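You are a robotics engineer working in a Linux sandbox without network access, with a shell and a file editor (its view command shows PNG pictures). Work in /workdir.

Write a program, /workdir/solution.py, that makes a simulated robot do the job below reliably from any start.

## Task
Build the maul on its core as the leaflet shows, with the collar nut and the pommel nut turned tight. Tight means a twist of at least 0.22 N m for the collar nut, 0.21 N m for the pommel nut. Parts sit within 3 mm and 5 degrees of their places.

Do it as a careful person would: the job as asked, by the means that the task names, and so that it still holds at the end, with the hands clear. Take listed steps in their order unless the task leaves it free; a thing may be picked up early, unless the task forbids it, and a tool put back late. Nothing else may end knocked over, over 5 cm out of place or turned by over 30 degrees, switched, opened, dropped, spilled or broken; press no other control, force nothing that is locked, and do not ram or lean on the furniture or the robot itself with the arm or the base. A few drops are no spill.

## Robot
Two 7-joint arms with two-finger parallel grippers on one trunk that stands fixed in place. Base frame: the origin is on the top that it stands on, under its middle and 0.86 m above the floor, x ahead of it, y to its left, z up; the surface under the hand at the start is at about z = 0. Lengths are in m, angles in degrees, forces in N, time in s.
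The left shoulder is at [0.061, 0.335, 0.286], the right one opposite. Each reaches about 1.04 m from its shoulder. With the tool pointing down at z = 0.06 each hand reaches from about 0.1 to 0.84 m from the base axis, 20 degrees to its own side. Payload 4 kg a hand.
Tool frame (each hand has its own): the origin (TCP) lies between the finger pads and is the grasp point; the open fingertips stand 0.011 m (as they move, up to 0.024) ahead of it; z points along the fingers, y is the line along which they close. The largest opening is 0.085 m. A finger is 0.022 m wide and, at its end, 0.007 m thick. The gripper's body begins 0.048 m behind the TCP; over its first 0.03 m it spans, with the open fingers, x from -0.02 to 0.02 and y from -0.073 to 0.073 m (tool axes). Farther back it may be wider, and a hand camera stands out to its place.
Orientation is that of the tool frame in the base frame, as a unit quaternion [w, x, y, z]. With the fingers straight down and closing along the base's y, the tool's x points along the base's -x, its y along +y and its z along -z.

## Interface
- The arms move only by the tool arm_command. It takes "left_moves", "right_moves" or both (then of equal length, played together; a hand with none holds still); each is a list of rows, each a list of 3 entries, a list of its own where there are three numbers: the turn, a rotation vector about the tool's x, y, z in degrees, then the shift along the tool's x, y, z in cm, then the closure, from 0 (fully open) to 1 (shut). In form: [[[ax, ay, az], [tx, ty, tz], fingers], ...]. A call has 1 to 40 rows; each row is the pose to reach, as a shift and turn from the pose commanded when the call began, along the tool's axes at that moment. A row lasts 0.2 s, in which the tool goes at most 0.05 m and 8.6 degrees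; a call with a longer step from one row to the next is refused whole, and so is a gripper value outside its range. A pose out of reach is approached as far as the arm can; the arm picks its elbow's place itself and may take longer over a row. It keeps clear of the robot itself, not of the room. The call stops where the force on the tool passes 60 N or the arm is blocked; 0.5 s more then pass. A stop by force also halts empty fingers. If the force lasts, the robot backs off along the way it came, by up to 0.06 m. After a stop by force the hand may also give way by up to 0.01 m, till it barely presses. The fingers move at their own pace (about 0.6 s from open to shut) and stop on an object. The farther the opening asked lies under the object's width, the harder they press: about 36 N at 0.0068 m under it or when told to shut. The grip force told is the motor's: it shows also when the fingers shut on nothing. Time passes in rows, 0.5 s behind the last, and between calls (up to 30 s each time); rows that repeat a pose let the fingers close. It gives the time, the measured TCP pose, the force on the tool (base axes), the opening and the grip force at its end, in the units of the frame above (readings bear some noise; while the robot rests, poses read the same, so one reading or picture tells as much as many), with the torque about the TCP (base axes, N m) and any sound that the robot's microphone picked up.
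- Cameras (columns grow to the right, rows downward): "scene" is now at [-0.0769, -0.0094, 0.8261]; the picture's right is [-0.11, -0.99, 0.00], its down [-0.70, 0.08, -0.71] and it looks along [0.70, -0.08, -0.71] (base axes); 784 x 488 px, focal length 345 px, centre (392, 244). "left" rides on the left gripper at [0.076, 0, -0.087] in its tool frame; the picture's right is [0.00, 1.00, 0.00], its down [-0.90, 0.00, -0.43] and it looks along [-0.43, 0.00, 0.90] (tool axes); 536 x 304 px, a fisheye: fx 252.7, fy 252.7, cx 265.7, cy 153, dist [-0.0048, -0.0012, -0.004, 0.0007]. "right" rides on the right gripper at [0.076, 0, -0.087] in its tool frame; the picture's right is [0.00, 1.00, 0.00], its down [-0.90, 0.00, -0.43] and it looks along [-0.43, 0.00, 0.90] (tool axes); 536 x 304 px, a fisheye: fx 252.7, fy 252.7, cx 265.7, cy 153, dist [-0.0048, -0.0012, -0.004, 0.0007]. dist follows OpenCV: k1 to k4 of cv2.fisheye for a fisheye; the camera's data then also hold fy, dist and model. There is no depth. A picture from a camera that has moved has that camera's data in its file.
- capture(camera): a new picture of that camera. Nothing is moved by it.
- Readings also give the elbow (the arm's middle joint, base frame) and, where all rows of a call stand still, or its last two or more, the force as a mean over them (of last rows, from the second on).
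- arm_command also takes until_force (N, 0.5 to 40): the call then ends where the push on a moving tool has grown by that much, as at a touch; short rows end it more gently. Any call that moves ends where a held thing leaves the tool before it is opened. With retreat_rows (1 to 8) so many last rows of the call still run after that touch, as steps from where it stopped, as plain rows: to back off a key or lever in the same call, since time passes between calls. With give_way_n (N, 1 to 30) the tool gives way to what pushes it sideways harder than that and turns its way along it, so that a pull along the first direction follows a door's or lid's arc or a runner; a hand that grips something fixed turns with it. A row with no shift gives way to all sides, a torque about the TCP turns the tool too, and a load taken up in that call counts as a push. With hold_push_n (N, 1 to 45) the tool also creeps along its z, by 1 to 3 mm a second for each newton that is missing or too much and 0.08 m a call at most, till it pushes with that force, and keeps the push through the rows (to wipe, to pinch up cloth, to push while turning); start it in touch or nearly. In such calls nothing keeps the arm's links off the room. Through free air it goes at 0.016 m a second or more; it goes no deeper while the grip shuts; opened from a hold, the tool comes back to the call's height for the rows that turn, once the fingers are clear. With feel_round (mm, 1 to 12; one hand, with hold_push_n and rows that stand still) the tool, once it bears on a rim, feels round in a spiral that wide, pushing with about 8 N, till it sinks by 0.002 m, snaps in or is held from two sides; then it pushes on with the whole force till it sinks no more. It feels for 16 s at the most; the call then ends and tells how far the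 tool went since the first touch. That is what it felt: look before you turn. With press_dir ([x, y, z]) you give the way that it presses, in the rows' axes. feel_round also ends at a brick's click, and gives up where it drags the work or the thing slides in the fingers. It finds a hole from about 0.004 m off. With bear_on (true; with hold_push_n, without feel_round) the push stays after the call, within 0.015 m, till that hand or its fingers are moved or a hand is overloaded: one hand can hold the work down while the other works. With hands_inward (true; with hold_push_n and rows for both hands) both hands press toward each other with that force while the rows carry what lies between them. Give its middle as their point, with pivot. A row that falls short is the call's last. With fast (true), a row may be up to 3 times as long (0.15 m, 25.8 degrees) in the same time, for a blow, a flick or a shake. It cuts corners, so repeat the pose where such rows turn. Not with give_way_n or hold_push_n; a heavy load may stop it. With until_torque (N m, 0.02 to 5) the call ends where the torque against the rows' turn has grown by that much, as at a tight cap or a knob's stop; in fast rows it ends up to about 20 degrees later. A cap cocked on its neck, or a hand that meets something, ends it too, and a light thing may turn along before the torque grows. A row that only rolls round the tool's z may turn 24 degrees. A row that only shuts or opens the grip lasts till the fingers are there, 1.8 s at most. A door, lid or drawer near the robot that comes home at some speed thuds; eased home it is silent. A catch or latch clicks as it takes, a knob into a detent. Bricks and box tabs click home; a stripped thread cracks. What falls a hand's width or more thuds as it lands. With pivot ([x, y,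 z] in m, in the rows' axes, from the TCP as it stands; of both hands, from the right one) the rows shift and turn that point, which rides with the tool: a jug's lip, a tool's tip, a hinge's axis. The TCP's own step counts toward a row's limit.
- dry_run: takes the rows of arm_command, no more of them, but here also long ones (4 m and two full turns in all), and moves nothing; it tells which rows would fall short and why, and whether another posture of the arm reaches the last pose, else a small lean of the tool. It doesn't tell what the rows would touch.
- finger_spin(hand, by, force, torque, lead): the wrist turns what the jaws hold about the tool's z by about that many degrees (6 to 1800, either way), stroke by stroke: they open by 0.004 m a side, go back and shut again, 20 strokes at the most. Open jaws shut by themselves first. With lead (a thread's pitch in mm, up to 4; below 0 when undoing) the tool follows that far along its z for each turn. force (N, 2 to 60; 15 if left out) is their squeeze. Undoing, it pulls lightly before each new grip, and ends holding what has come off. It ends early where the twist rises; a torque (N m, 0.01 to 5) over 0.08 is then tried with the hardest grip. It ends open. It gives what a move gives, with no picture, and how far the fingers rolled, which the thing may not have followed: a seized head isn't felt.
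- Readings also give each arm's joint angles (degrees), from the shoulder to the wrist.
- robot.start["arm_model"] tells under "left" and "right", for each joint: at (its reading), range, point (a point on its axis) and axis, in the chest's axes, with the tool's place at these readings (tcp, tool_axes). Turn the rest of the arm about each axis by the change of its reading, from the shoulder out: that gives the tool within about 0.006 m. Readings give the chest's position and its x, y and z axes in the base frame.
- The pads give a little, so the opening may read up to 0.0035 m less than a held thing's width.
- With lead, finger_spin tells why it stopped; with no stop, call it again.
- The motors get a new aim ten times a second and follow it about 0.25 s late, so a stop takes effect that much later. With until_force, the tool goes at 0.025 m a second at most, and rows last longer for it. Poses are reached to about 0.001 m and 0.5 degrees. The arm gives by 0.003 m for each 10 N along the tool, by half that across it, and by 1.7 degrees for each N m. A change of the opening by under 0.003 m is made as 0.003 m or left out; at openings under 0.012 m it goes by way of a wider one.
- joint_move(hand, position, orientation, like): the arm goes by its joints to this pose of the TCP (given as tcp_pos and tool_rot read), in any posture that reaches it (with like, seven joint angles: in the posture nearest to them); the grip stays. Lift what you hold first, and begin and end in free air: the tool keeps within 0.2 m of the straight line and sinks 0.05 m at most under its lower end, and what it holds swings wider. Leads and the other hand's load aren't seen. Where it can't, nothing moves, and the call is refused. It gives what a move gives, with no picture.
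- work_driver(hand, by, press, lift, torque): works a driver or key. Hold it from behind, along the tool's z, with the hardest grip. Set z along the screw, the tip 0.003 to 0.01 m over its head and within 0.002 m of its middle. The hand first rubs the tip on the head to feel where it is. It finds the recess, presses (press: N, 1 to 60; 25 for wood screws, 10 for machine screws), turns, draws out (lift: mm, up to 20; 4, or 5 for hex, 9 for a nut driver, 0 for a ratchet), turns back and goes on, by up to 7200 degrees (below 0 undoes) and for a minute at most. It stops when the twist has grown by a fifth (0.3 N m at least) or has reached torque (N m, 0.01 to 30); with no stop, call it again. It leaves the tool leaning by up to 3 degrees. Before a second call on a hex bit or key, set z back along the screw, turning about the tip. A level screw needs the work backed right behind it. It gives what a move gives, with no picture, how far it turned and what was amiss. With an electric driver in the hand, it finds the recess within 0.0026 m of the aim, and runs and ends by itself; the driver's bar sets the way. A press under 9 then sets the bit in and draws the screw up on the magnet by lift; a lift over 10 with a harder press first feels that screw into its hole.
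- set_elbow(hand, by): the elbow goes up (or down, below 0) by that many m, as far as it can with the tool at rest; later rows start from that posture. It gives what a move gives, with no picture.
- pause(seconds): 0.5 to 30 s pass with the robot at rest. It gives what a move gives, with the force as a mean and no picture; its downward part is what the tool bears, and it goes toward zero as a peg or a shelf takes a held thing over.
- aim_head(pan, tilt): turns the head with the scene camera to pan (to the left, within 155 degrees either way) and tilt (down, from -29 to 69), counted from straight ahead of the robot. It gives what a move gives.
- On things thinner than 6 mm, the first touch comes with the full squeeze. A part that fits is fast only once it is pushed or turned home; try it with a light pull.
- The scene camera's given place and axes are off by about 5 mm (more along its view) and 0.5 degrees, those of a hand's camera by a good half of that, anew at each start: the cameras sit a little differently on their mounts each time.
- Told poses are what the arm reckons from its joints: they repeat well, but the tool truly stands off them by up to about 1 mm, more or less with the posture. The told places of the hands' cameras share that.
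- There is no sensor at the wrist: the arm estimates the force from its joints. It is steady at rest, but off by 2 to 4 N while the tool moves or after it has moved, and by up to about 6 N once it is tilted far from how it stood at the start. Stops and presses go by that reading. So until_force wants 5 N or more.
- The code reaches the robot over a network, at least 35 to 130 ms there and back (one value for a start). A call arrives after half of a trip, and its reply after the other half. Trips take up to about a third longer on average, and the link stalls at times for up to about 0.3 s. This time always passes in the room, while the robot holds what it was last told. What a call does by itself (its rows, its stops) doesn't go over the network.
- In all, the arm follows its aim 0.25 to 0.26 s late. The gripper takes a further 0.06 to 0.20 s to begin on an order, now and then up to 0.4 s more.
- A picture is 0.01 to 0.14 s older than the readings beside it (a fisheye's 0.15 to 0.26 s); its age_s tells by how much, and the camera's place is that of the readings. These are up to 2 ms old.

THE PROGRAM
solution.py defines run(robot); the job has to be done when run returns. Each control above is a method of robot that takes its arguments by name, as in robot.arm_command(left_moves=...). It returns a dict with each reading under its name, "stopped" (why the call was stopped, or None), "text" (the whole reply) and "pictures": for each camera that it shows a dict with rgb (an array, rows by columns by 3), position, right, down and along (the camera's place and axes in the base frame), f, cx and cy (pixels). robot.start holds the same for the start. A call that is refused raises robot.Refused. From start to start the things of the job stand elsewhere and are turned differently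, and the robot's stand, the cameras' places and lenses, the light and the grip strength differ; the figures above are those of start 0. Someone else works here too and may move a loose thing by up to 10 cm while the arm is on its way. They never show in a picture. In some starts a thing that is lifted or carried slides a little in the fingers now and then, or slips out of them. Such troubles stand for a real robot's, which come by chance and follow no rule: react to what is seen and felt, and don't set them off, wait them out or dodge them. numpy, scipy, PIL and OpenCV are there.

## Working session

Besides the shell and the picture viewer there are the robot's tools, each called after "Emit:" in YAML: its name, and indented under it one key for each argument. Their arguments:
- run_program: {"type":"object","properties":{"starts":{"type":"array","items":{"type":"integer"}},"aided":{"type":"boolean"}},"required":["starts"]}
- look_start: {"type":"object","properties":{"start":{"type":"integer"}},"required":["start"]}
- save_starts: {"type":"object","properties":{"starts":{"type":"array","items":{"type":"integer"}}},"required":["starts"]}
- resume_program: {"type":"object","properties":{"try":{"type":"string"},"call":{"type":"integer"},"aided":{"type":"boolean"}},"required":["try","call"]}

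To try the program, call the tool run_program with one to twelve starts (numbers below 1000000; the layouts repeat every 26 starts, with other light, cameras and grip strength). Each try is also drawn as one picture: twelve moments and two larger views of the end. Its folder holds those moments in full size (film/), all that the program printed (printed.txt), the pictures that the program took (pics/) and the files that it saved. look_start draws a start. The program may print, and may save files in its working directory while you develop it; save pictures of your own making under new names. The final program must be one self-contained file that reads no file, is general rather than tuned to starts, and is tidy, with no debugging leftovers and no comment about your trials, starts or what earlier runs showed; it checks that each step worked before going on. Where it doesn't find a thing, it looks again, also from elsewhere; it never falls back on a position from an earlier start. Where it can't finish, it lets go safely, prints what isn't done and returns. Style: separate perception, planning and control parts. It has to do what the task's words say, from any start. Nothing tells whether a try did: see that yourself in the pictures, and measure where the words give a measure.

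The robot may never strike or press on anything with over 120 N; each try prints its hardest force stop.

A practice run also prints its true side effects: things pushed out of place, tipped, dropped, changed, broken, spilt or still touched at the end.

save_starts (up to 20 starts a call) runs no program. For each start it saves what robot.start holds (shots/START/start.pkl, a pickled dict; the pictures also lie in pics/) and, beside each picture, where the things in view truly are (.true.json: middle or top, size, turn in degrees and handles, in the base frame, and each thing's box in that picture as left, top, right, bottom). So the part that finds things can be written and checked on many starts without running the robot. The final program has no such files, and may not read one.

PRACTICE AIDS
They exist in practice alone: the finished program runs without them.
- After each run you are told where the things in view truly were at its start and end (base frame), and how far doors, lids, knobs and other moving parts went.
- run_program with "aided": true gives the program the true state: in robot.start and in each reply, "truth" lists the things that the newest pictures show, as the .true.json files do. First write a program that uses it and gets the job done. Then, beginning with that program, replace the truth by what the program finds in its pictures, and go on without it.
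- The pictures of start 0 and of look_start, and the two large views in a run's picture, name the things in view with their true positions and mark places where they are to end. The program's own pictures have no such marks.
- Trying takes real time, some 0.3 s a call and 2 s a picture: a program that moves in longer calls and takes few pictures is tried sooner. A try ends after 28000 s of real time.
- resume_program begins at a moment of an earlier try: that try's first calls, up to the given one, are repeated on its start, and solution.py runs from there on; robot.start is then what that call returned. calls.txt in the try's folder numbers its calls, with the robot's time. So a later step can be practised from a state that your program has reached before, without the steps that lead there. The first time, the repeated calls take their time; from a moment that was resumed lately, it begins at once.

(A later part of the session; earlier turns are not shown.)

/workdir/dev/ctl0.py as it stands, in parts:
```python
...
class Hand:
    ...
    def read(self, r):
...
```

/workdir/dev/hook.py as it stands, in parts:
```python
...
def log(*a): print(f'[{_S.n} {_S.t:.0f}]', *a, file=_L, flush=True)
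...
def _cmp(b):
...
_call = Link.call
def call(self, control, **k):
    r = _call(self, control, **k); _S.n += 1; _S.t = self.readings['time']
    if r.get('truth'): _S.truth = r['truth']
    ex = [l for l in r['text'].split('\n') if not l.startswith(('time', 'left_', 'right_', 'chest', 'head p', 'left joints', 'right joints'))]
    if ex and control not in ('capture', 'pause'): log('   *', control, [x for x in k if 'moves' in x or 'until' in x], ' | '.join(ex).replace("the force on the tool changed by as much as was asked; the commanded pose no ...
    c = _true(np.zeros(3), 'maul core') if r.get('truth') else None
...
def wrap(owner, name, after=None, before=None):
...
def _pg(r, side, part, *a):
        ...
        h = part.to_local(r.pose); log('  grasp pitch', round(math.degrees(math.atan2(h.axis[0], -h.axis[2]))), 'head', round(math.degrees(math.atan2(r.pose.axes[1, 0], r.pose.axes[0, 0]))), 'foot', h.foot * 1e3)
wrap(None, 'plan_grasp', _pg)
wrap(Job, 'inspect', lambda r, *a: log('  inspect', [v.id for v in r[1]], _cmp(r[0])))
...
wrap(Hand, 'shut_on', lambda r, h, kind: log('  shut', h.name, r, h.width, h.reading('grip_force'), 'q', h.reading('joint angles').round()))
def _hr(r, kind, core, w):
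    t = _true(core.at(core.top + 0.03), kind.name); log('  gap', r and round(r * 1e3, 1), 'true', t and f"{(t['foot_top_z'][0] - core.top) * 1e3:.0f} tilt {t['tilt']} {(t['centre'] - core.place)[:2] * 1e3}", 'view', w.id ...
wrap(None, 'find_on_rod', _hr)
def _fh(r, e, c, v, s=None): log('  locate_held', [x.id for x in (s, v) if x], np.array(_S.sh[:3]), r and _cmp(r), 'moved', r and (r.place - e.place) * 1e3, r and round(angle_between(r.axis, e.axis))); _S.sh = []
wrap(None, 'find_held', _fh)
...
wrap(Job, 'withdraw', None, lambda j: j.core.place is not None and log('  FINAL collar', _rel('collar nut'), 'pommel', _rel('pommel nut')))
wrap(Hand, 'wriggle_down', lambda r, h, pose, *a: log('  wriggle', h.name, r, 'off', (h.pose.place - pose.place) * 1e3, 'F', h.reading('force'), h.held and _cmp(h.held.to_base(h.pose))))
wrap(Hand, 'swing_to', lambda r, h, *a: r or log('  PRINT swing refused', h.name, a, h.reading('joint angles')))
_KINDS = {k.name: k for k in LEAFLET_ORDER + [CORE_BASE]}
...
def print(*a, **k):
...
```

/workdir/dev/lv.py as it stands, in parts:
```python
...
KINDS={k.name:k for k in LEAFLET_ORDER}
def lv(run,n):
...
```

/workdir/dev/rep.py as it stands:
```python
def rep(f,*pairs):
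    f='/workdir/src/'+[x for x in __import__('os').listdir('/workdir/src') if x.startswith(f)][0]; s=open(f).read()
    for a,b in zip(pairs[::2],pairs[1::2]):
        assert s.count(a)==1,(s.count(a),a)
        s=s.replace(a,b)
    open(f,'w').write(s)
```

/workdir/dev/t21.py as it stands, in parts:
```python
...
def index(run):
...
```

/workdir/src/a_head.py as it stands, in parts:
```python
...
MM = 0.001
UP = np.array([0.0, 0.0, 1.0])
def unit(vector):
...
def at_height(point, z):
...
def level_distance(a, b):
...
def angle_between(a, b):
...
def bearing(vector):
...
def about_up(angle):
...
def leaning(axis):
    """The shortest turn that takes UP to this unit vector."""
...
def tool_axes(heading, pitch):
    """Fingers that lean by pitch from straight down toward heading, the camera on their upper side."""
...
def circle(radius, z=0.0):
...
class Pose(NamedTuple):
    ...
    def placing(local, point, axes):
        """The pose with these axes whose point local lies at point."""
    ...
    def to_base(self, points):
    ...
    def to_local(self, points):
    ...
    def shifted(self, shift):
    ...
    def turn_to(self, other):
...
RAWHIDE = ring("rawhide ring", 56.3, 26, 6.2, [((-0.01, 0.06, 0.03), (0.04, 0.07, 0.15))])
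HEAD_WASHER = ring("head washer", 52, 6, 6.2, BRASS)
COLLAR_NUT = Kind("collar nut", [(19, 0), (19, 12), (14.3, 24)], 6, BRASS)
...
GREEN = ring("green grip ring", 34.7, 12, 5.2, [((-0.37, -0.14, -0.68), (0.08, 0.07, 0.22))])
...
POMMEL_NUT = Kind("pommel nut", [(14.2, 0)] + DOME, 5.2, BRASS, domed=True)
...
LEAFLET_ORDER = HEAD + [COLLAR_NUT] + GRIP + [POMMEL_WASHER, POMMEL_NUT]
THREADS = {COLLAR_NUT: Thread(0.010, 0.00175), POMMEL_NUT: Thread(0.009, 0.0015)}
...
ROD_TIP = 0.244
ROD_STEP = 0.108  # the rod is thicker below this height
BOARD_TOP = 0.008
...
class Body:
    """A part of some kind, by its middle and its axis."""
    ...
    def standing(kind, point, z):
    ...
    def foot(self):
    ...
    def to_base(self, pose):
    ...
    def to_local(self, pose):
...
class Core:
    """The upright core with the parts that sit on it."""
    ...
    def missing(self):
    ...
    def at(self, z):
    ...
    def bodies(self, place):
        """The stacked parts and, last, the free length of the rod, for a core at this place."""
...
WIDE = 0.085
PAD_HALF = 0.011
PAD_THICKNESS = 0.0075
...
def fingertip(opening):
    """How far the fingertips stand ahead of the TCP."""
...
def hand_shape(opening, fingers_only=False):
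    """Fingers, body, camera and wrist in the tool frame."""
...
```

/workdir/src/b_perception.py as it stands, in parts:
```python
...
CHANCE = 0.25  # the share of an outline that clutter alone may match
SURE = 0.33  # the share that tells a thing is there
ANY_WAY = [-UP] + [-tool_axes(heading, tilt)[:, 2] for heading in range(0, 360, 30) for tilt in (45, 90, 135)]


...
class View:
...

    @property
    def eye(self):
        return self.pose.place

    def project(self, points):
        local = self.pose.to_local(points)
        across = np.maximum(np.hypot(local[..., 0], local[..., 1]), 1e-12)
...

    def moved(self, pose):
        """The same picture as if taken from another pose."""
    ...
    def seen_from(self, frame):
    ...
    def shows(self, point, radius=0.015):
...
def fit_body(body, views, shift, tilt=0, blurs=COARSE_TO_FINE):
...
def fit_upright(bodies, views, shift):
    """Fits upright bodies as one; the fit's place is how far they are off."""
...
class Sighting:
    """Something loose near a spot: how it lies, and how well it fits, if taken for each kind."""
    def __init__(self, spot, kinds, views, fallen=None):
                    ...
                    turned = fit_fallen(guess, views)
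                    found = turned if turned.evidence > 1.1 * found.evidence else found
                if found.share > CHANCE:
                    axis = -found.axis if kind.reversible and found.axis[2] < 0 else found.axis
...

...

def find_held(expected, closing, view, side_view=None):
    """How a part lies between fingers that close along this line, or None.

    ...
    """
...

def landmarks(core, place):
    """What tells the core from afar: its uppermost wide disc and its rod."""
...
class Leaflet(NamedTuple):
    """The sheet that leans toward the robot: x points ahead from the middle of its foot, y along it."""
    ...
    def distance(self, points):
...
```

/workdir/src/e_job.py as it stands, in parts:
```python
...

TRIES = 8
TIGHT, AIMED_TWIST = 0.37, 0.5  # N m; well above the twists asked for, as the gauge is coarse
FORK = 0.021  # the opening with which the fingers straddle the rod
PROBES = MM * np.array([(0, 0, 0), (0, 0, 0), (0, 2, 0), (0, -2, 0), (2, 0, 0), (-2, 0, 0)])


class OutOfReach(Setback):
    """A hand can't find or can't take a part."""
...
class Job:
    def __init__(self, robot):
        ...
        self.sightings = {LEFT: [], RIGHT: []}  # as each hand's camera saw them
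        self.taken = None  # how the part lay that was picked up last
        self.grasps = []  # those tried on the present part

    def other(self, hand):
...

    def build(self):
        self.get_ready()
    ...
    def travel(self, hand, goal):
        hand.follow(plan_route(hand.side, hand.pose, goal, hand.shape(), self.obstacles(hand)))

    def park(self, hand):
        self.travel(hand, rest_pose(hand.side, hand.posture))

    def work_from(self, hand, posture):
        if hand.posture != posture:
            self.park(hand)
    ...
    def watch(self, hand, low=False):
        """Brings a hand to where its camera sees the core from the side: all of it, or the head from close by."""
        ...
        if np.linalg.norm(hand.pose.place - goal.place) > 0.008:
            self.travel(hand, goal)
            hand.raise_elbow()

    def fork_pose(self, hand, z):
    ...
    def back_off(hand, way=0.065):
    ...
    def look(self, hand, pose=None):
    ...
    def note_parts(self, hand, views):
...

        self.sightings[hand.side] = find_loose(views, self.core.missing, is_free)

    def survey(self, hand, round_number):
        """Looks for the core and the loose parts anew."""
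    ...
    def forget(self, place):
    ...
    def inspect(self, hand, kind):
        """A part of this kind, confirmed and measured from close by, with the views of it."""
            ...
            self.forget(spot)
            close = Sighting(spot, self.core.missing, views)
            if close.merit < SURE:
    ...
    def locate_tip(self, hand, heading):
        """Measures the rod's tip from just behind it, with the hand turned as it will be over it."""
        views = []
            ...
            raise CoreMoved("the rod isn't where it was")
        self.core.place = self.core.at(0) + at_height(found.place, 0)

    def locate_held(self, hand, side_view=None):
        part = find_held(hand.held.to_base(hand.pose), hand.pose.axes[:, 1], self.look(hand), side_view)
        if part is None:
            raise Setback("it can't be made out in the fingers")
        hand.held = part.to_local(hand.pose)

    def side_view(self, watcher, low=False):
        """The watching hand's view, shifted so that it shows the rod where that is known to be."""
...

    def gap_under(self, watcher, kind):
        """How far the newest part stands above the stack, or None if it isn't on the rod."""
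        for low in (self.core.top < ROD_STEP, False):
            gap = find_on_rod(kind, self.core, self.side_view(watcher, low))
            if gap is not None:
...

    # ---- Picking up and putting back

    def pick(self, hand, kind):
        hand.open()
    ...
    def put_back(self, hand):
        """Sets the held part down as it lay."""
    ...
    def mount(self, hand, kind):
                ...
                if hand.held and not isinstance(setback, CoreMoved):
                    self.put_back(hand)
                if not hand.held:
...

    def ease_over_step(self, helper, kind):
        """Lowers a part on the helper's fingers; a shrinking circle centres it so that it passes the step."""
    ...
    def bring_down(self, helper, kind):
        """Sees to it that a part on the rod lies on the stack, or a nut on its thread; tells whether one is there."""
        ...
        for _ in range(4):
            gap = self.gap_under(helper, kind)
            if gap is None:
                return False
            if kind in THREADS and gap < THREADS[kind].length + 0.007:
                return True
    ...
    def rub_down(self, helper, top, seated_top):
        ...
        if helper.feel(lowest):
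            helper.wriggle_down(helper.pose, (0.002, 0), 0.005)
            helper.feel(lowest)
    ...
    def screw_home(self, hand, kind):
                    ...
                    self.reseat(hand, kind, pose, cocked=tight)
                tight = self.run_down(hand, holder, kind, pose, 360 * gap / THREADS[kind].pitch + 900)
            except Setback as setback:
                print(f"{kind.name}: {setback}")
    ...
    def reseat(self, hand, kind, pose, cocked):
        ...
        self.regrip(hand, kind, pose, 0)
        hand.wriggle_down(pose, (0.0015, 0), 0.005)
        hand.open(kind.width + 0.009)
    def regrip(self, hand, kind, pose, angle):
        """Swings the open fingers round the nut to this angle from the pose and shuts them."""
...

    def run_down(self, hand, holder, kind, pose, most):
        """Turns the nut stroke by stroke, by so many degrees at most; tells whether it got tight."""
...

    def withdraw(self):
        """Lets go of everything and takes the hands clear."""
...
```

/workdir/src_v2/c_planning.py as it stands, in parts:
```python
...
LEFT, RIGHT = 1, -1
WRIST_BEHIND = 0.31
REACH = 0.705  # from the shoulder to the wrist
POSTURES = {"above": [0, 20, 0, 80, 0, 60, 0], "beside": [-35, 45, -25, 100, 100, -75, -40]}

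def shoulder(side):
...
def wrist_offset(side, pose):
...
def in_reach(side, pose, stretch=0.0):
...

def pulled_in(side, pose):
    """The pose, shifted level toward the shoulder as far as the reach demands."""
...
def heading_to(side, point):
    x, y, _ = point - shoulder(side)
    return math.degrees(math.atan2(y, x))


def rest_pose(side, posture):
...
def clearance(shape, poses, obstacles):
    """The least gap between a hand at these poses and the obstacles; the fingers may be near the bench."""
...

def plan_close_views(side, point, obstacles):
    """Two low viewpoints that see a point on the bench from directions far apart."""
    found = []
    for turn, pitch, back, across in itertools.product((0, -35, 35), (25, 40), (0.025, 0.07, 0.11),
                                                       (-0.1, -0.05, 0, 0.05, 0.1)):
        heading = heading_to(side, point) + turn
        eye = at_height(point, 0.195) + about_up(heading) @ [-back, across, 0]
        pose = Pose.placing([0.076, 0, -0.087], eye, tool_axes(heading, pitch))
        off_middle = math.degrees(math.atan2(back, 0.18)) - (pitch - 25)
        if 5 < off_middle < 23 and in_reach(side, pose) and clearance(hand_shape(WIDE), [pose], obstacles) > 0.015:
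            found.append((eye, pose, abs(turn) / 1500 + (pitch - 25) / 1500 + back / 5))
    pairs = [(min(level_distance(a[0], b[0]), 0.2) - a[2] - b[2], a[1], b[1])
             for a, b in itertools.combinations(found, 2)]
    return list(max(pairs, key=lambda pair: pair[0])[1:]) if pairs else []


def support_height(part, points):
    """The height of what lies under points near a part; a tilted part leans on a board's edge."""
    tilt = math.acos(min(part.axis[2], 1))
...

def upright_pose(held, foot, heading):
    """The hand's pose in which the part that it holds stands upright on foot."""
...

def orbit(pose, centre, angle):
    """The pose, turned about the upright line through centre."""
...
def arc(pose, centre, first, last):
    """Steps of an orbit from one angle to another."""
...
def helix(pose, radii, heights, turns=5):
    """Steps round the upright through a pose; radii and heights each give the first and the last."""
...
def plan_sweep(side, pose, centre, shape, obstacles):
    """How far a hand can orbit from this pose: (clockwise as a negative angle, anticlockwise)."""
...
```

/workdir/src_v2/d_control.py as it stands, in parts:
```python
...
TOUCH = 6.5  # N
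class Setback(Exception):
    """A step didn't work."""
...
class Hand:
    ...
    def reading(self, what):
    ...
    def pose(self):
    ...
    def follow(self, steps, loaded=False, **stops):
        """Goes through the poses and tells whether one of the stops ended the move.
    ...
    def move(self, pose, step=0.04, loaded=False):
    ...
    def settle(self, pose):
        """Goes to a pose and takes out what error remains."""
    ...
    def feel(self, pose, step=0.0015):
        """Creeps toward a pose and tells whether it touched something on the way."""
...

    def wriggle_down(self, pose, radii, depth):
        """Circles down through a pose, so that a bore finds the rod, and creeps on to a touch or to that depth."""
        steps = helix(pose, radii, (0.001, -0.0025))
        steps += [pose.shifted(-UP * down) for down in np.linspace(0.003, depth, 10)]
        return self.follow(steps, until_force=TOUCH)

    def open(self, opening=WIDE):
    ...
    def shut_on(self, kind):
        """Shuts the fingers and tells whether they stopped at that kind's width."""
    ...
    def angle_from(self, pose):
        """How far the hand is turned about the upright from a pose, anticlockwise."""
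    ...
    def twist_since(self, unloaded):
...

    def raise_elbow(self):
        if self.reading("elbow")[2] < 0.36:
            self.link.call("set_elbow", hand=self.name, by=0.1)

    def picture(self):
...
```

View /workdir/dev/m.png

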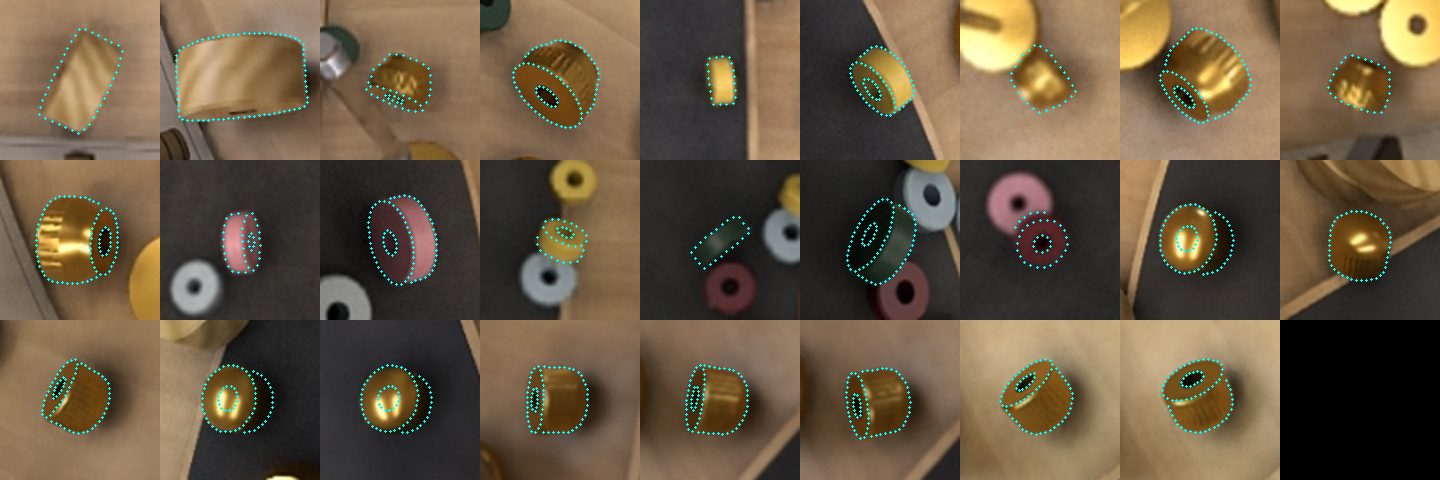

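```bash
cd /workdir/dev; python3 - <<'E'
from rep import rep
import re
s=open('/workdir/src/b_perception.py').read()
a=s.index('def find_held('); b=s.index('def landmarks(')
s=s[:a]+'''def find_held(expected, views, side_view=None):
    """How a part lies between the fingers, from views of their own camera, or None.

    The grasp tells tilt and distance better than those views do; it takes a clear contradiction by
    the side view to change them.
    """
    camera = views[-1].pose
    sight = Pose(camera.place, camera.axes @ leaning(unit(camera.to_local(expected.place))))
    views, expected = [view.moved(camera).seen_from(sight) for view in views], expected.to_local(sight)

    def turned(angle):
        axis = Rotation.from_euler("y", angle, degrees=True).apply(expected.axis)
        own = fit_body(Body(expected.kind, expected.place, axis), views, (0.001, 0.003, 0))
        body = Body(expected.kind, own.place, axis).to_base(sight)
        if own.share < SURE or not side_view:
            return 0.0, body if own.share >= SURE else None
        seen = fit_body(body, [side_view], (0.001, 0, 0.002))
        rise = seen.place[2] - body.place[2]
        if seen.share > CLEAR and abs(rise) > 0.0025:
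            body.place = body.place + sight.axes[:, 2] * rise / sight.axes[2, 2]
        return seen.share, body

    share, body = turned(0)
    if side_view and share < SURE:
        better, other = max(map(turned, (-32, -24, -16, -8, 8, 16, 24, 32)), key=lambda pair: pair[0])
        if better > max(share + 0.1, SURE):
            return other
    return body


def find_on_rod(kind, core, view, expected):
    """How far a part of this kind stands above the stack, or None; the gap expected needs less proof."""
    def fit_at(gap):
        return fit_body(Body.standing(kind, core.place, core.top + gap), [view], (0.0007, 0.0012, 0.001),
                        blurs=(1, 1, 0, 0))

    fits = [found for found in map(fit_at, np.arange(0, ROD_TIP - core.top - 0.004, 0.004))
            if found.share > SURE and found.evidence > 9]
    found = max(fits + [fit_at(expected)], key=by_evidence)
    needed = 0.44 if kind is HEAD_WASHER else 0.22  # the ring under that washer matches much of its outline
    return found.place[2] - kind.height / 2 - core.top if found.share > needed else None


'''.replace('from_euler("y", angle','from_euler("x", angle')+s[b:]
open('/workdir/src/b_perception.py','w').write(s)
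rep('b','''SURE = 0.33  # the share that tells a thing is there
''','''SURE = 0.33  # the share that tells a thing is there
CLEAR = 0.42  # the share that tells just where it is
''',
'''                    found = turned if turned.evidence > 1.1 * found.evidence else found
''','''                    if turned.share * turned.evidence > 1.2 * found.share * found.evidence:
                        found = turned
''')
E
cat > t24.py <<'E'
from t21 import *
R=[]
for run in ['017_start%d'%s for s in (1,3,6,9,12,13,14,16)][int(sys.argv[1])::2]:
    I=index(run); prior=None
    for i,(n,who,held,c) in enumerate(I):
        if who==['pick','locate_held']:
            prior=Body(KINDS[held[0][0]],*held[0][1:]); v=lv(run,n); b=find_held(prior.to_base(v.tool),[v])
            if b is None: print(run,n,'NONE after pick',prior.kind.name); prior=None
            else: prior=b.to_local(v.tool)
        if who==['line_up','locate_held'] and prior:
            own,side,a,b=[lv(run,n-j) for j in (0,1,3,2)]; core=own.core; k=prior.kind
            upper=core.bodies(core.place)[-2 if core.top>0.19 else -1:]
            side=side.moved(side.pose.shifted(-fit_upright(upper,[side],(0.003,0,0.0007)).place))
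            e=prior.to_base(own.tool); prior=None
            r=find_held(e,[a.moved(own.pose),b.moved(own.pose)],side)
            if r is None: print(run,n,'NONE',k.name); continue
            if k is POMMEL_NUT: print(run,n,'pommel',(r.place-e.place)*1e3,round(angle_between(r.axis,e.axis))); continue
            t=min((t for t in own.d['truth'] if t['name']==k.name),key=lambda t:np.linalg.norm(t['centre']-e.place))
            cc=np.array([t for t in own.d['truth'] if t['name']=='maul core'][0]['centre'])
            err=(r.place-(np.array(t['centre'])-at_height(cc,0)+core.at(0)))*1e3; R.append(err); tt=min(t['tilt'],180-t['tilt'])
            if np.hypot(*err[:2])>2.5 or abs(err[2])>2.5 or abs(r.tilt-tt)>6: print(run,n,k.name[:8],err,round(r.tilt),tt,'changed',round(angle_between(r.axis,e.axis)))
R=np.array(R); print(len(R),R.mean(0),R.std(0),np.percentile(np.hypot(R[:,0],R[:,1]),[50,90]))
E
(python3 t24.py 0 > t24.out & python3 t24.py 1; wait; cat t24.out)
```

```text
017_start3 270 pommel [-0.33  0.05  0.03] 0
017_start3 296 pommel [ 0.07 -0.74 -0.05] 0
017_start9 156 pommel [ 0.09 -0.38  0.15] 0
017_start13 199 pommel [-0.08 -0.09  0.03] 0
017_start16 23 rawhide  [ 1.19  0.44  2.95] 0 0 changed 0
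017_start16 234 pommel [-0.25 -0.31  0.13] 0
66 [-0.03 -0.05  0.11] [ 0.46  0.53  0.75] [ 0.60  1.04]
017_start6 188 pommel [ 0.80  0.17 -0.18] 0
39 [ 0.30 -0.13  0.17] [ 0.48  0.72  0.72] [ 0.80  1.29]
```

```bash
cd /workdir/dev; python3 - <<'E'
from rep import rep
rep('c',
'''WRIST_BEHIND = 0.31
''','''UPPER_ARM, FOREARM, WRIST_BEHIND = 0.42, 0.314, 0.31
''',
'''POSTURES = {''','''TOPPLED = 42  # the tilt from which a part counts as lying on its side
POSTURES = {''',
'''def pulled_in(side, pose):''','''def at_ease(side, pose):
    """Whether a pose is in reach from above with the wrist off its limits, and off where it would flip."""
    if not in_reach(side, pose):
        return False
    offset = wrist_offset(side, pose)
    span = np.linalg.norm(offset)
    dip = math.degrees(math.acos((span ** 2 + FOREARM ** 2 - UPPER_ARM ** 2) / (2 * span * FOREARM)))
    forearm = tool_axes(bearing(offset), angle_between(unit(offset), -UP) - dip)
    roll, bend, twist = Rotation.from_matrix(pose.axes.T @ forearm).as_euler("ZYZ", degrees=True)
    return abs(roll) < 115 and 15 < bend < 110 and abs(twist) < 90


def pulled_in(side, pose):''',
'''    x, y, _ = point - shoulder(side)
    return math.degrees(math.atan2(y, x))
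''','''    return bearing(point - shoulder(side))
''')
s=open('/workdir/src/c_planning.py').read()
a=s.index('def plan_close_views('); b=s.index('def support_height(')
s=s[:a]+'''def plan_close_views(side, point, obstacles):
    """Two low viewpoints that see a point on the bench from directions far apart."""
    found, shape = [], hand_shape(WIDE)
    for turn, pitch, off_middle, across in itertools.product((0, -30, 30, -60, 60), (-5, 10, 25, 40), (8, 20),
                                                             (-0.1, -0.05, 0, 0.05, 0.1)):
        heading, back = heading_to(side, point) + turn, 0.18 * math.tan(math.radians(pitch + off_middle - 25))
        eye = at_height(point, 0.195) + about_up(heading) @ [-back, across, 0]
        pose = Pose.placing([0.076, 0, -0.087], eye, tool_axes(heading, pitch))
        if at_ease(side, pose) and clearance(shape, [pose], obstacles) > 0.015:
            sight = np.linspace(point, eye, 12)[3:]
            hidden = min(thing.distance(sight).min() for thing in obstacles) < 0.008
            found.append((eye, pose, (abs(turn) + abs(pitch - 25)) / 1500 + abs(back) / 5 + hidden / 5))
    pairs = [(min(level_distance(a[0], b[0]), 0.2) - a[2] - b[2], a[1], b[1])
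             for a, b in itertools.combinations(found, 2)]
    return list(max(pairs, key=lambda pair: pair[0])[1:]) if pairs else []


'''+s[b:]
a=s.index('def upright_pose('); b=s.index('def orbit(')
s=s[:a]+'''def held_pitch(held):
    """The hand's pitch at which the part that it holds stands upright."""
    return math.degrees(math.atan2(held.axis[0], -held.axis[2]))


def upright_pose(held, foot, heading):
    """The hand's pose in which the part that it holds stands upright on foot."""
    axes = tool_axes(heading, held_pitch(held))
    return Pose.placing(held.foot, foot, leaning(axes @ held.axis).T @ axes)


def mounting_heading(side, held, core, stretch=0.0):
    """The heading, as near to facing the other hand as the reach allows, to put a part on the rod, or None."""
    if not -10 < held_pitch(held) < 58:
        return None
    return next((-side * heading for heading in range(70, 25, -5)
                 if in_reach(side, upright_pose(held, core.at(ROD_TIP + 0.015), -side * heading), stretch)), None)


def cheapest(options):
    """The plan of least cost among pairs of cost and plan, or None."""
    return min(options, key=lambda option: option[0])[1] if options else None


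class Grasp(NamedTuple):
    pose: Pose
    opening: float
    way_out: np.ndarray


def plan_grasp(side, part, core, obstacles, shunned=()):
    """A grasp across the part's wall, from which it can go onto the rod, or None."""
    kind, options = part.kind, []
    opening = kind.width + 0.014
    shape = hand_shape(opening)
    corners = np.array([(x, sign * (width / 2 + out), fingertip(width)) for x in (-PAD_HALF, PAD_HALF)
                        for sign in (-1, 1) for out in (0, PAD_THICKNESS) for width in (opening, kind.width)])
    for turn, pitch in itertools.product(range(-100, 101, 10), range(10, 51, 5)):
        heading = turn - 20 * side
        pad_end = [-0.006 * min(pitch / 25, 1), 0, fingertip(kind.width)]
        pose = Pose.placing(pad_end, part.foot, leaning(part.axis) @ tool_axes(heading, pitch))
        tips = pose.to_base(corners)
        raised = max((support_height(part, tips) - tips[:, 2]).max() / part.axis[2] + min(kind.wall / 8, 0.002), 0)
        pose = pose.shifted(part.axis * raised)
        poses = [pose.shifted(part.axis * out) for out in (0, 0.015, 0.03, kind.height + 0.025)]
        if not all(in_reach(side, p) for p in poses) or mounting_heading(side, part.to_local(pose), core) is None:
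            continue
        gap, overlap = clearance(shape, poses, obstacles), kind.wall - raised
        if gap > 0 and overlap > 0.001:
            cost = (abs(pitch - 13) / 20 + abs(heading - heading_to(side, part.place)) / 150
                    + 300 * max(0.007 - gap, 0) + 0.012 / overlap + 3 * (not at_ease(side, pose))
                    + sum(np.linalg.norm(pose.turn_to(other)) < 25 for other in shunned))
            options.append((cost, Grasp(pose, opening, part.axis)))
    return cheapest(options)


def plan_rescue(side, part, obstacles, shunned=()):
    """Any grasp that lifts a part which lies toppled or in an awkward place, or None."""
    kind, options = part.kind, []
    opening = kind.width + 0.012
    shape, middle = hand_shape(opening), part.foot + part.axis * kind.wall / 2
    for turn, pitch in itertools.product(range(0, 360, 10), range(-40, 61, 5)):
        axes = tool_axes(bearing(part.axis) + turn, pitch)
        pose = Pose.placing([0, 0, fingertip(kind.width) - 0.006], middle, axes)
        poses = [pose.shifted(UP * out) for out in (0, 0.015, 0.03, 0.05)]
        if abs(axes[:, 1] @ part.axis) > 0.2 or not all(at_ease(side, p) for p in poses):
            continue
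        gap = clearance(shape, poses, obstacles)
        if gap > 0:
            cost = (abs(held_pitch(part.to_local(pose)) - 15) / 20 + 5 * abs(axes[:, 1] @ part.axis)
                    + 300 * max(0.005 - gap, 0) + sum(np.linalg.norm(pose.turn_to(other)) < 15 for other in shunned))
            options.append((cost, Grasp(pose, opening, UP)))
    return cheapest(options)


def plan_set_down(side, start, held, core, obstacles):
    """A pose that leaves a held part on a free spot beside the core: upright, else on its side; or None."""
    spots = [core.at(0) + [x, y * side, 0] for x in (-0.08, -0.04, 0, 0.04) for y in np.arange(0.12, 0.5, 0.04)]
    spots.sort(key=lambda spot: level_distance(spot, start.place) / 10
               - min([0.06] + [thing.distance(spot + UP * 0.015) for thing in obstacles]))
    shape, options = hand_shape(held.kind.width + 0.014), []
    for spot, heading, pitch in itertools.product(spots[:4], range(0, 360, 15), range(-40, 61, 5)):
        axes = tool_axes(heading, pitch)
        part = Body(held.kind, spot, axes @ held.axis)
        pose = Pose.placing(held.place, spot + UP * (BOARD_TOP - part.lowest), axes)
        turn = np.linalg.norm(start.turn_to(pose))
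        if ((part.tilt < 32 or abs(part.tilt - 90) < 5) and turn < 135 and at_ease(side, pose)
                and clearance(shape, [pose, pose.shifted(UP * 0.05)], obstacles) > 0.006):
            options.append((min(part.tilt, 60) + turn / 20, pose))
    return cheapest(options)


'''+s[b:]
open('/workdir/src/c_planning.py','w').write(s)

rep('d',
'''    def wriggle_down(self, pose, radii, depth):
        """Circles down through a pose, so that a bore finds the rod, and creeps on to a touch or to that depth."""
        steps = helix(pose, radii, (0.001, -0.0025))
        steps += [pose.shifted(-UP * down) for down in np.linspace(0.003, depth, 10)]
        return self.follow(steps, until_force=TOUCH)
''','''    def sound(self, pose, depth):
        """Feels straight down through a pose, by depth at most, and tells how far under it the hand got."""
        self.settle(pose.shifted(UP * 0.004))
        downs = np.r_[np.arange(-0.003, 0.012, 0.001), np.arange(0.012, depth, 0.004), depth]
        self.follow([pose.shifted(-UP * down) for down in downs[downs <= depth]], until_force=TOUCH)
        return pose.place[2] - self.pose.place[2]

    def wriggle_down(self, pose, radius):
        """Sinks through a pose in shrinking circles, up to a touch."""
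        self.follow(helix(pose, (radius, 0), (0.001, -0.004)), until_force=TOUCH)
''',
'''    def raise_elbow(self):
        if self.reading("elbow")[2] < 0.36:
            self.link.call("set_elbow", hand=self.name, by=0.1)
''','''    def is_in(self, posture):
        """Whether the arm has taken this posture and its wrist hasn't flipped since."""
        return self.posture == posture and self.reading("joint angles")[5] * POSTURES[posture][5] > 0

    def raise_elbow(self):
        """Brings back an elbow that has strayed toward the bench."""
        if self.reading("elbow")[2] < 0.36 or self.posture == "above" and abs(self.reading("joint angles")[2]) > 25:
            self.link.call("set_elbow", hand=self.name, by=0.1)
''')

rep('e',
'''TIGHT, AIMED_TWIST = 0.37, 0.5  # N m; well above the twists asked for, as the gauge is coarse
''','''TIGHT = 0.38  # N m; well above the twists asked for, as the gauge is coarse
''',
'''PROBES = MM * np.array([(0, 0, 0), (0, 0, 0), (0, 2, 0), (0, -2, 0), (2, 0, 0), (-2, 0, 0)])
''','''PROBES = np.vstack([np.zeros(3), circle(0.0019)[::10], circle(0.0036)[::5]])
''',
'''        self.taken = None  # how the part lay that was picked up last
        self.grasps = []  # those tried on the present part
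''','''        self.grasps = []  # those tried on the present part
''',
'''    def build(self):''','''    @property
    def fallen(self):
        """The kind that has been handled and so may lie any way up, or None."""
        return self.core.missing[0] if self.grasps else None

    def build(self):''',
'''hand.shape(), self.obstacles(hand)))

    def park''','''hand.shape(), self.obstacles(hand)))
        hand.raise_elbow()

    def park''',
'''        if hand.posture != posture:''','''        if not hand.is_in(posture):''',
'''            self.travel(hand, goal)
            hand.raise_elbow()
''','''            self.travel(hand, goal)
''',
'''self.core.missing, is_free)''','''self.core.missing, is_free, self.fallen)''',
'''Sighting(spot, self.core.missing, views)''','''Sighting(spot, self.core.missing, views, self.fallen)''',
'''with the hand turned as it will be over it."""''','''with the hand turned as it will be; gives the views."""''',
'''        self.core.place = self.core.at(0) + at_height(found.place, 0)

    def locate_held(self, hand, side_view=None):
        part = find_held(hand.held.to_base(hand.pose), hand.pose.axes[:, 1], self.look(hand), side_view)
''','''        self.core.place = self.core.at(0) + at_height(found.place, 0)
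        return views

    @staticmethod
    def locate_held(hand, views, side_view=None):
        part = find_held(hand.held.to_base(hand.pose), views, side_view)
''',
'''    def gap_under(self, watcher, kind):''','''    def gap_under(self, watcher, kind, expected=0.0):''',
'''self.side_view(watcher, low))''','''self.side_view(watcher, low), expected)''',
'''            gap = self.gap_under(helper, kind)
            if gap is None:
                return False
''','''            gap = self.gap_under(helper, kind, THREADS[kind].length if kind in THREADS else 0.0)
            if gap is None:
                return False
''',
'''helper.wriggle_down(helper.pose, (0.002, 0), 0.005)''','''helper.wriggle_down(helper.pose, 0.002)''',
'''hand.wriggle_down(pose, (0.0015, 0), 0.005)''','''hand.wriggle_down(pose, 0.0015)''',
'''pose, 360 * gap / THREADS[kind].pitch + 900)
''','''pose, 360 * gap / THREADS[kind].pitch)
                hand.follow(arc(pose, self.core.place, hand.angle_from(pose), 0))
''')
s=open('/workdir/src/e_job.py').read()
a=s.index('    def pick(self'); b=s.index('    def ease_over_step(')
s=s[:a]+'''    def choose_grasp(self, hand, part):
        obstacles = self.obstacles(hand, part.place)
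        grasp = (part.tilt < TOPPLED and plan_grasp(hand.side, part, self.core, obstacles, self.grasps)
                 or plan_rescue(hand.side, part, obstacles, self.grasps))
        if not grasp:
            raise OutOfReach(f"the {hand.name} hand can't get at it")
        return grasp

    def pick(self, hand, kind):
        hand.open()
        part, views = self.inspect(hand, kind)
        grasp = self.choose_grasp(hand, part)
        clear = kind.height if part.tilt < TOPPLED else kind.radius + 0.012
        self.travel(hand, grasp.pose.shifted(grasp.way_out * (clear + 0.025)))
        view = self.look(hand)
        if view.shows(part.place, 0.005) and fit_body(part, [view], 0.0015, 3).share < SURE:
            raise Setback("it has been moved")
        found = fit_body(part, views + [view], 0.001, 5)
        part = Body(kind, found.place, found.axis if angle_between(found.axis, UP) > 5 else UP)
        grasp = self.choose_grasp(hand, part)
        hand.opening = grasp.opening
        self.travel(hand, grasp.pose.shifted(grasp.way_out * (clear + 0.006)))
        self.take(hand, part, grasp)
        self.locate_held(hand, [self.look(hand)])

    def take(self, hand, part, grasp):
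        """Feels down to the grasp, shuts the fingers and lifts them."""
        kind = part.kind
        hand.open(grasp.opening)
        self.grasps.append(grasp.pose)
        beyond = 0.002 if kind.wall < 0.008 else 0.0
        if hand.feel(grasp.pose.shifted(-grasp.way_out * beyond)):
            hand.move(hand.pose.shifted(UP * (fingertip(kind.width) - fingertip(grasp.opening) + 0.0005)))
        gripped = hand.shut_on(kind)
        if gripped:
            hand.held = part.to_local(hand.pose)
            hand.held = Body(kind, hand.held.place * [1, 0, 1], unit(hand.held.axis * [1, 0, 1]))
            self.forget(part.place)
        else:
            hand.open(grasp.opening)
        hand.move(pulled_in(hand.side, hand.pose.shifted(UP * 0.06)), step=0.015)
        if not gripped:
            raise Setback("the fingers missed it")

    def set_down(self, hand):
        """Puts the held part on the bench, as upright as its hold allows."""
        pose = plan_set_down(hand.side, hand.pose, hand.held, self.core, self.obstacles(hand)) or self.grasps[-1]
        above, opening = pulled_in(hand.side, pose.shifted(UP * 0.05)), hand.held.kind.width + 0.014
        try:
            self.travel(hand, above)
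            hand.feel(pose.shifted(-UP * (BOARD_TOP + 0.005)), step=0.002)
        except Slip as slip:
            print(f"On the way back, {slip}.")
        hand.open(opening)
        self.travel(hand, above)

    # ---- Putting parts on the rod

    def mount(self, hand, kind):
        """Fetches a part and puts it on the rod, where a nut is left resting on its thread."""
        self.grasps, misses = [], 0
        self.work_from(hand, "above")
        self.watch(self.other(hand))
        for attempt in range(TRIES):
            try:
                if attempt:
                    self.survey(hand, misses)
                if not hand.held:
                    self.pick(hand, kind)
                self.thread_on(hand, self.other(hand))
            except Setback as setback:
                print(f"{kind.name}: {setback}")
                if hand.held and not isinstance(setback, CoreMoved):
                    self.set_down(hand)
                if not hand.held:
                    hand.open()
                if isinstance(setback, OutOfReach):
                    misses += 1
                    hand = hand if misses % 2 else self.other(hand)
                continue
            if self.bring_down(self.other(hand), kind):
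                return
            print(f"{kind.name}: it isn't on the rod")
        raise Setback(f"the {kind.name} couldn't be put on")

    def line_up(self, hand, helper):
        """Measures rod and held part, and gives the pose in which that part stands on the rod's tip."""
        heading = mounting_heading(hand.side, hand.held, self.core, stretch=0.008)
        if heading is None:
            raise Setback("it has to be taken anew")
        views = self.locate_tip(hand, heading)
        self.locate_held(hand, views, self.side_view(helper))
        return upright_pose(hand.held, self.core.at(ROD_TIP), heading)

    def thread_on(self, hand, helper):
        """Feels the held part onto the rod and lets go; the helper's fingers catch the parts of the head."""
        kind, core = hand.held.kind, self.core
        for probes in (PROBES[:7], PROBES):
            tip = self.line_up(hand, helper)
            hand.move(tip.shifted(UP * 0.012))
            if self.enter(hand, tip, probes):
                break
            hand.move(tip.shifted(UP * 0.015))
        else:
            raise Setback("it doesn't go onto the rod")
        if core.top < ROD_STEP and hand.held:
            helper.opening = FORK
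            helper.move(self.fork_pose(helper, 0.19), step=0.02)
        hand.open(kind.width + 0.012)
        hand.move(tip.shifted(UP * (kind.height + 0.005 if kind is POMMEL_NUT else 0.015)))
        self.back_off(hand)
        if helper.opening == FORK:
            self.ease_over_step(helper, kind)

    def enter(self, hand, tip, probes):
        """Tells whether the held part went over the rod's tip at one of the probes, or slipped out there."""
        kind, core = hand.held.kind, self.core
        try:
            if kind is POMMEL_NUT:
                return self.cap(hand, tip, probes)
            depth = 0.03 if core.top < ROD_STEP else min(0.05, ROD_TIP - core.top - 0.003)
            return any(hand.sound(tip.shifted(probe), depth) > 0.009 for probe in probes)
        except Slip:
            print(f"{kind.name}: it slipped out over the rod")
            return True

    def cap(self, hand, tip, probes):
        """Turns the pommel nut on where it sinks deeper than its rim does, and tells whether it did."""
        rim = hand.sound(tip.shifted(0.0045 * tip.axes[:, 1]), 0.009)
        if not any(hand.sound(tip.shifted(probe), 0.009) > rim + 0.0014 for probe in probes):
            return False
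        centre = hand.held.to_base(hand.pose).place
        sweep, _ = plan_sweep(hand.side, hand.pose, centre, hand.shape(), self.obstacles(hand, centre))
        hand.follow(arc(hand.pose.shifted(-UP * 0.002), centre, 0, sweep), until_torque=0.3)
        return True

'''+s[b:]
a=s.index('    def run_down('); b=s.index('    def withdraw(')
s=s[:a]+'''    def run_down(self, hand, holder, kind, pose, to_go):
        """Turns the nut stroke by stroke to its seat, about to_go degrees away; tells whether it got tight.

        Near the seat, or where the nut resists, it goes by small steps, and the holder's give tells the twist.
        """
        centre, pressed = self.core.place, pose.shifted(-UP * 0.0015)
        last, first = plan_sweep(hand.side, pose, centre, hand.shape(), self.obstacles(hand, centre))
        if first - last < 20:
            raise Setback("there is no room to turn it")
        tight = False
        while to_go > -900 and not tight:
            unloaded, twists = holder.pose, [0.0]
            self.regrip(hand, kind, pose, first)
            to_go -= first - last
            if to_go > 250:
                hand.follow(arc(pressed, centre, first, last), loaded=True, until_torque=0.35)
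            for angle in np.arange(hand.angle_from(pose) - 3, last, -3):
                hand.move(orbit(pressed, centre, angle), loaded=True)
                twists.append(holder.twist_since(unloaded))
                tight = min(twists[-2:]) > TIGHT or twists[-1] > 1.4 * TIGHT
                if tight:
                    break
            hand.open(kind.width + 0.009)
        return tight

'''+s[b:]
s=s.replace('self.put_back(hand)','self.set_down(hand)').replace('Picking up and putting back','Picking up and setting down').replace('TRIES = 8','TRIES = 10')
open('/workdir/src/e_job.py','w').write(s)
h=open('hook.py').read()
h=h.replace("wrap(Hand, 'wriggle_down', lambda r, h, pose, *a: log('  wriggle', h.name, r,","wrap(Hand, 'sound', lambda r, h, pose, *a: log('  sound', h.name, round(r * 1e3, 1),")
h=h.replace("def _hr(r, kind, core, w):","def _hr(r, kind, core, w, e):").replace("def _fh(r, e, c, v, s=None): log('  locate_held', [x.id for x in (s, v) if x]","def _fh(r, e, v, s=None): log('  locate_held', [x.id for x in (s, *v) if x]")
h=h.replace("wrap(None, 'plan_grasp', _pg)","wrap(None, 'plan_grasp', _pg); wrap(None, 'plan_rescue', lambda r, *a: (log('  PRINT rescue', bool(r)), _pg(r, *a)))\nwrap(None, 'plan_set_down', lambda r, s, st, held, *a: log('  set_down', r and _cmp(held.to_base(r))))")
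h=h.replace("if ex and control not in ('capture', 'pause'):","if control == 'set_elbow': log('   elbow', k['hand'], _q, np.round(self.readings[k['hand'] + '_joint angles']), 'tcp moved', (np.array(self.readings[k['hand'] + '_tcp_pos']) - _p) * 1e3)\n    if ex and control not in ('capture', 'pause'):")
h=h.replace("    r = _call(self, control, **k);","    if control == 'set_elbow': _q = np.round(self.readings[k['hand'] + '_joint angles']); _p = self.readings[k['hand'] + '_tcp_pos']\n    r = _call(self, control, **k);")
h=h.replace("wrap(Hand, 'swing_to',","wrap(Hand, 'is_in', lambda r, h, p: r or h.posture != p or log('  PRINT flipped', h.name, p, h.reading('joint angles')))\nwrap(Hand, 'swing_to',")
open('hook.py','w').write(h)
E
cat t17.py; cat t15.py
```

```text
from off import *
import re
for blk in open('lst.txt').read().split('== ')[1:]:
    B=[];core=Core()
    K={k.name:k for k in LEAFLET_ORDER}
    for l in blk.split('\n')[1:]:
        m=re.match(r'\s+([a-z ]+) (\[.*?\]) (\[.*?\]) (\S+) (\S+)',l)
        if not m: continue
        c=np.array(eval(m[2]))
        if 'core' in m[1]: core.place=c
        elif m[1] in K: B.append((Body(K[m[1]],c,UP),float(m[5])))
    out=[]
    for side in (LEFT,RIGHT):
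        P=[(b,t) for b,t in B if (b.kind in GRIP)==(side==LEFT)]
        mid=(np.max([b.place for b,t in P],0)+np.min([b.place for b,t in P],0))/2
        for b,t in P:
            d=b.place-mid; d=np.eye(3)[np.argmax(abs(d[:2]))]*np.sign(d[np.argmax(abs(d[:2]))]); b.axis=UP*math.cos(math.radians(t))+d*math.sin(math.radians(t))
        for b,t in P:
            fixed=core.bodies(core.place)+[Leaflet(Pose(core.at(0)-[.15,0,0],np.eye(3)),.25),hand_shape(WIDE).to_base(side_pose(-side,core.at(.195),.085))]
            obs=[o for o,_ in B if o is not b]+fixed
            g=plan_grasp(side,b,core,obs); v=plan_close_views(side,b.place,obs+[b])
            sep=level_distance(*[p.to_base([.076,0,-.087]) for p in v]) if v else 0
            if g is None: out.append(f'NONE {b.kind.name} {b.place} {b.axis} core {core.place}'); continue
            h=b.to_local(g.pose); p=math.degrees(math.atan2(h.axis[0],-h.axis[2])); ov=b.kind.wall-(h.foot[2]-fingertip(b.kind.width))/-h.axis[2]
            if p>36 or ov<0.0022 or sep<0.1: out.append(f'{b.kind.name} t{t:.0f} p{p:.0f} ov{ov*1e3:.1f} sep{sep:.2f}')
    print(blk.split()[0],out)
from off import *
ims=[]
for s in ST:
    V,T=views(s); t0=time.time()
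    sv={h:[v for n,v in V.items() if n[:2]==h+'s'] for h in 'rl'}
    lf=find_leaflet(sv['r']+sv['l']); tc=np.array([t for t in T if 'core' in t['name']][0]['centre'])
    print('==',s,'leaflet',lf.foot.to_local(tc)[:2],round(math.degrees(math.atan2(lf.foot.axes[1,0],lf.foot.axes[0,0]))),round(lf.half_width,3),end=' ')
    core=Core()
    for h in 'rl':
        c=find_core(sv[h],core); print(h,c is not None and (c-tc)[:2]*1e3,end=' ')
    print()
    for h in 'rl':
        S=find_loose(sv[h],LEAFLET_ORDER,lambda p:not lf.covers(p) and level_distance(p,tc)>0.035)
        miss=list(LEAFLET_ORDER); mm=1
        for k in LEAFLET_ORDER:
            if (k in GRIP)!=(h=='l'): continue
            x=likeliest(k,S,miss); miss.remove(k)
            if x is None: print('  MISSING',k.name); continue
            S.remove(x); b=x.bodies[k]; t=min(T,key=lambda t:level_distance(t['centre'],b.place)); d=level_distance(t['centre'],b.place)
            alt=max([(m,a.name) for a,m in x.merits.items() if a is not k],default=(0,'')); mm=min(mm,x.merits[k])
            if (t['name']!=k.name if d<0.007 else k is not POMMEL_NUT) or x.merits[k]-alt[0]<0.06: print('  ',k.name,round(x.merits[k],2),t['name'],round(d,3),round(alt[0],2),alt[1])
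        print('  ',h,'min',round(mm,2),'ghosts',[(x.body.kind.name,round(x.merit,2)) for x in S if min(level_distance(t['centre'],x.body.place) for t in T)>0.01],round(time.time()-t0))
```

```bash
cd /workdir/dev; sed -i 's/self.survey(hand, misses)/self.survey(hand, attempt - 1)/' ../src/e_job.py; sed -i "s/if p>36 or ov<0.0022 or sep<0.1: out.append(f'{b.kind.name} t/if not at_ease(side,g.pose) or ov<0.0022 or sep<0.1: out.append(f'{at_ease(side,g.pose)} {b.kind.name[:8]} t/; s/    print(blk.split()\[0\],out)/    out and print(blk.split()[0],out)/" t17.py
cat > t28.py <<'E'
from off import *
rnd=np.random.default_rng(1); from collections import Counter; C=Counter()
for i in range(60):
    k,tilt,side=[(POMMEL_NUT,136,RIGHT),(COLLAR_NUT,90,RIGHT),(GREEN,90,LEFT),(RAWHIDE,90,RIGHT),(COLLAR_NUT,180,RIGHT)][i%5]
    core=Core(); core.place=np.array([rnd.uniform(.58,.68),rnd.uniform(-.09,.04),0]); core.stack+=LEAFLET_ORDER[:LEAFLET_ORDER.index(k)]
    while 1:
        p=core.place+[rnd.uniform(-.08,.12),side*rnd.uniform(0,.2),0]
        if level_distance(p,core.place)>0.05+k.radius: break
    b=Body(k,p,-tool_axes(rnd.uniform(0,360),tilt)[:,2]); b.place[2]-=b.lowest
    obs=core.bodies(core.place)+[Leaflet(Pose(core.at(0)-[.14,0,0],np.eye(3)),.25),hand_shape(WIDE).to_base(rest_pose(-side,'beside'))]
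    out=[k.name[:6],tilt,'d%d'%(level_distance(p,core.place)*1e3)]; t0=time.time(); res='LOOP'
    for j in range(4):
        g=b.tilt<TOPPLED and plan_grasp(side,b,core,obs) or plan_rescue(side,b,obs)
        if not g and j==0:
            side=-side; obs[-1]=hand_shape(WIDE).to_base(rest_pose(-side,'beside')); g=plan_rescue(side,b,obs); out.append('swap')
        if not g: res='NOGRASP%d'%j; break
        h=b.to_local(g.pose); out.append('az%d p%d'%(bearing(b.axis),held_pitch(h)))
        if mounting_heading(side,h,core,0.008) is not None: res='ok'; break
        s=plan_set_down(side,g.pose.shifted(UP*.06),h,core,obs)
        if s is None: res='NODOWN'; break
        b=h.to_base(s); out.append('t%d'%b.tilt)
        if b.tilt<35: b=Body.standing(k,b.place,.008)
    C[res]+=1
    if res!='ok' or i<10: print(res,*out,round(time.time()-t0))
print(C)
E
(time python3 t17.py > t24.out) 2>&1 | grep real & python3 t28.py; wait; cat t24.out
```

```text
ok pommel 136 d196 az-67 p96 t91 az-75 p51 0
ok collar 90 d109 az-170 p59 t26 az0 p10 0
LOOP green  90 d158 az-70 p80 t90 az-75 p74 t90 az-75 p74 t90 az-75 p75 t90 1
ok rawhid 90 d152 az-79 p49 0
NODOWN collar 180 d183 az14 p140 0
ok pommel 136 d153 az-138 p101 t91 az-90 p51 0
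ok collar 90 d188 az-165 p-70 t29 az0 p9 0
ok green  90 d144 az126 p59 t31 az0 p10 0
LOOP rawhid 90 d134 az3 p90 t90 az0 p80 t90 az0 p80 t90 az0 p80 t90 1
NODOWN collar 180 d160 az103 p140 0
LOOP pommel 136 d194 az135 p101 t91 az119 p76 t91 az119 p76 t91 az119 p76 t91 1
LOOP collar 90 d151 az79 p80 t90 az75 p80 t90 az74 p80 t90 az75 p80 t90 1
LOOP rawhid 90 d179 az-27 p80 t90 az-30 p74 t89 az-30 p74 t89 az-30 p74 t89 1
NODOWN collar 180 d191 az117 p140 0
LOOP collar 90 d91 az-44 p99 t90 az-45 p80 t90 az-45 p80 t90 az-45 p80 t90 1
NODOWN collar 180 d173 az47 p140 0
LOOP green  90 d105 az31 p84 t90 az29 p80 t90 az30 p80 t90 az29 p80 t90 1
NODOWN collar 180 d116 az169 p140 0
LOOP pommel 136 d139 az150 p96 t91 az113 p91 t91 az119 p91 t91 az119 p91 t91 1
NODOWN collar 180 d76 az-38 p140 0
LOOP pommel 136 d194 az45 p111 t91 az45 p66 t91 az45 p66 t91 az45 p66 t91 1
NODOWN collar 180 d184 az-173 p140 0
LOOP pommel 136 d172 az38 p111 t91 az45 p66 t91 az45 p66 t91 az45 p66 t91 1
LOOP green  90 d117 az-40 p74 t89 az-40 p69 t89 az-40 p69 t89 az-40 p69 t89 1
LOOP rawhid 90 d173 az36 p95 t90 az30 p84 t89 az30 p84 t89 az30 p84 t89 1
NODOWN collar 180 d156 az98 p140 0
NODOWN pommel 136 d82 az62 p131 0
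LOOP collar 90 d114 az3 p95 t90 az0 p80 t90 az0 p80 t90 az0 p80 t90 1
NODOWN collar 180 d107 az-137 p140 0
LOOP collar 90 d146 az38 p79 t89 az45 p69 t89 az45 p69 t89 az45 p69 t89 1
NODOWN collar 180 d126 az-150 p140 0
LOOP collar 90 d169 az69 p105 t89 az75 p80 t90 az74 p80 t90 az75 p80 t90 1
LOOP rawhid 90 d115 az0 p84 t90 az0 p80 t90 az0 p80 t90 az0 p80 t90 1
NODOWN collar 180 d145 az121 p140 0
LOOP green  90 d203 az-179 p-74 t89 az-180 p69 t89 az-175 p64 t89 az-149 p64 t89 1
NODOWN collar 180 d171 az-134 p140 0
Counter({'ok': 30, 'LOOP': 17, 'NODOWN': 13})
real	1m41.164s
0 ['False head was t16 p15 ov5.6 sep0.20']
1 ['False pommel w t25 p15 ov1.3 sep0.20']
4 ['False red grip t26 p35 ov4.6 sep0.20']
14 ['False pink gri t25 p10 ov11.0 sep0.20', 'False collar n t16 p15 ov12.0 sep0.20']
15 ['False pommel w t19 p15 ov2.5 sep0.21']
16 ['False collar n t19 p15 ov11.6 sep0.20']
18 ['False head was t13 p10 ov5.6 sep0.20']
20 ['False collar n t18 p15 ov12.0 sep0.20']
24 ['False pommel w t16 p10 ov5.3 sep0.20']
```

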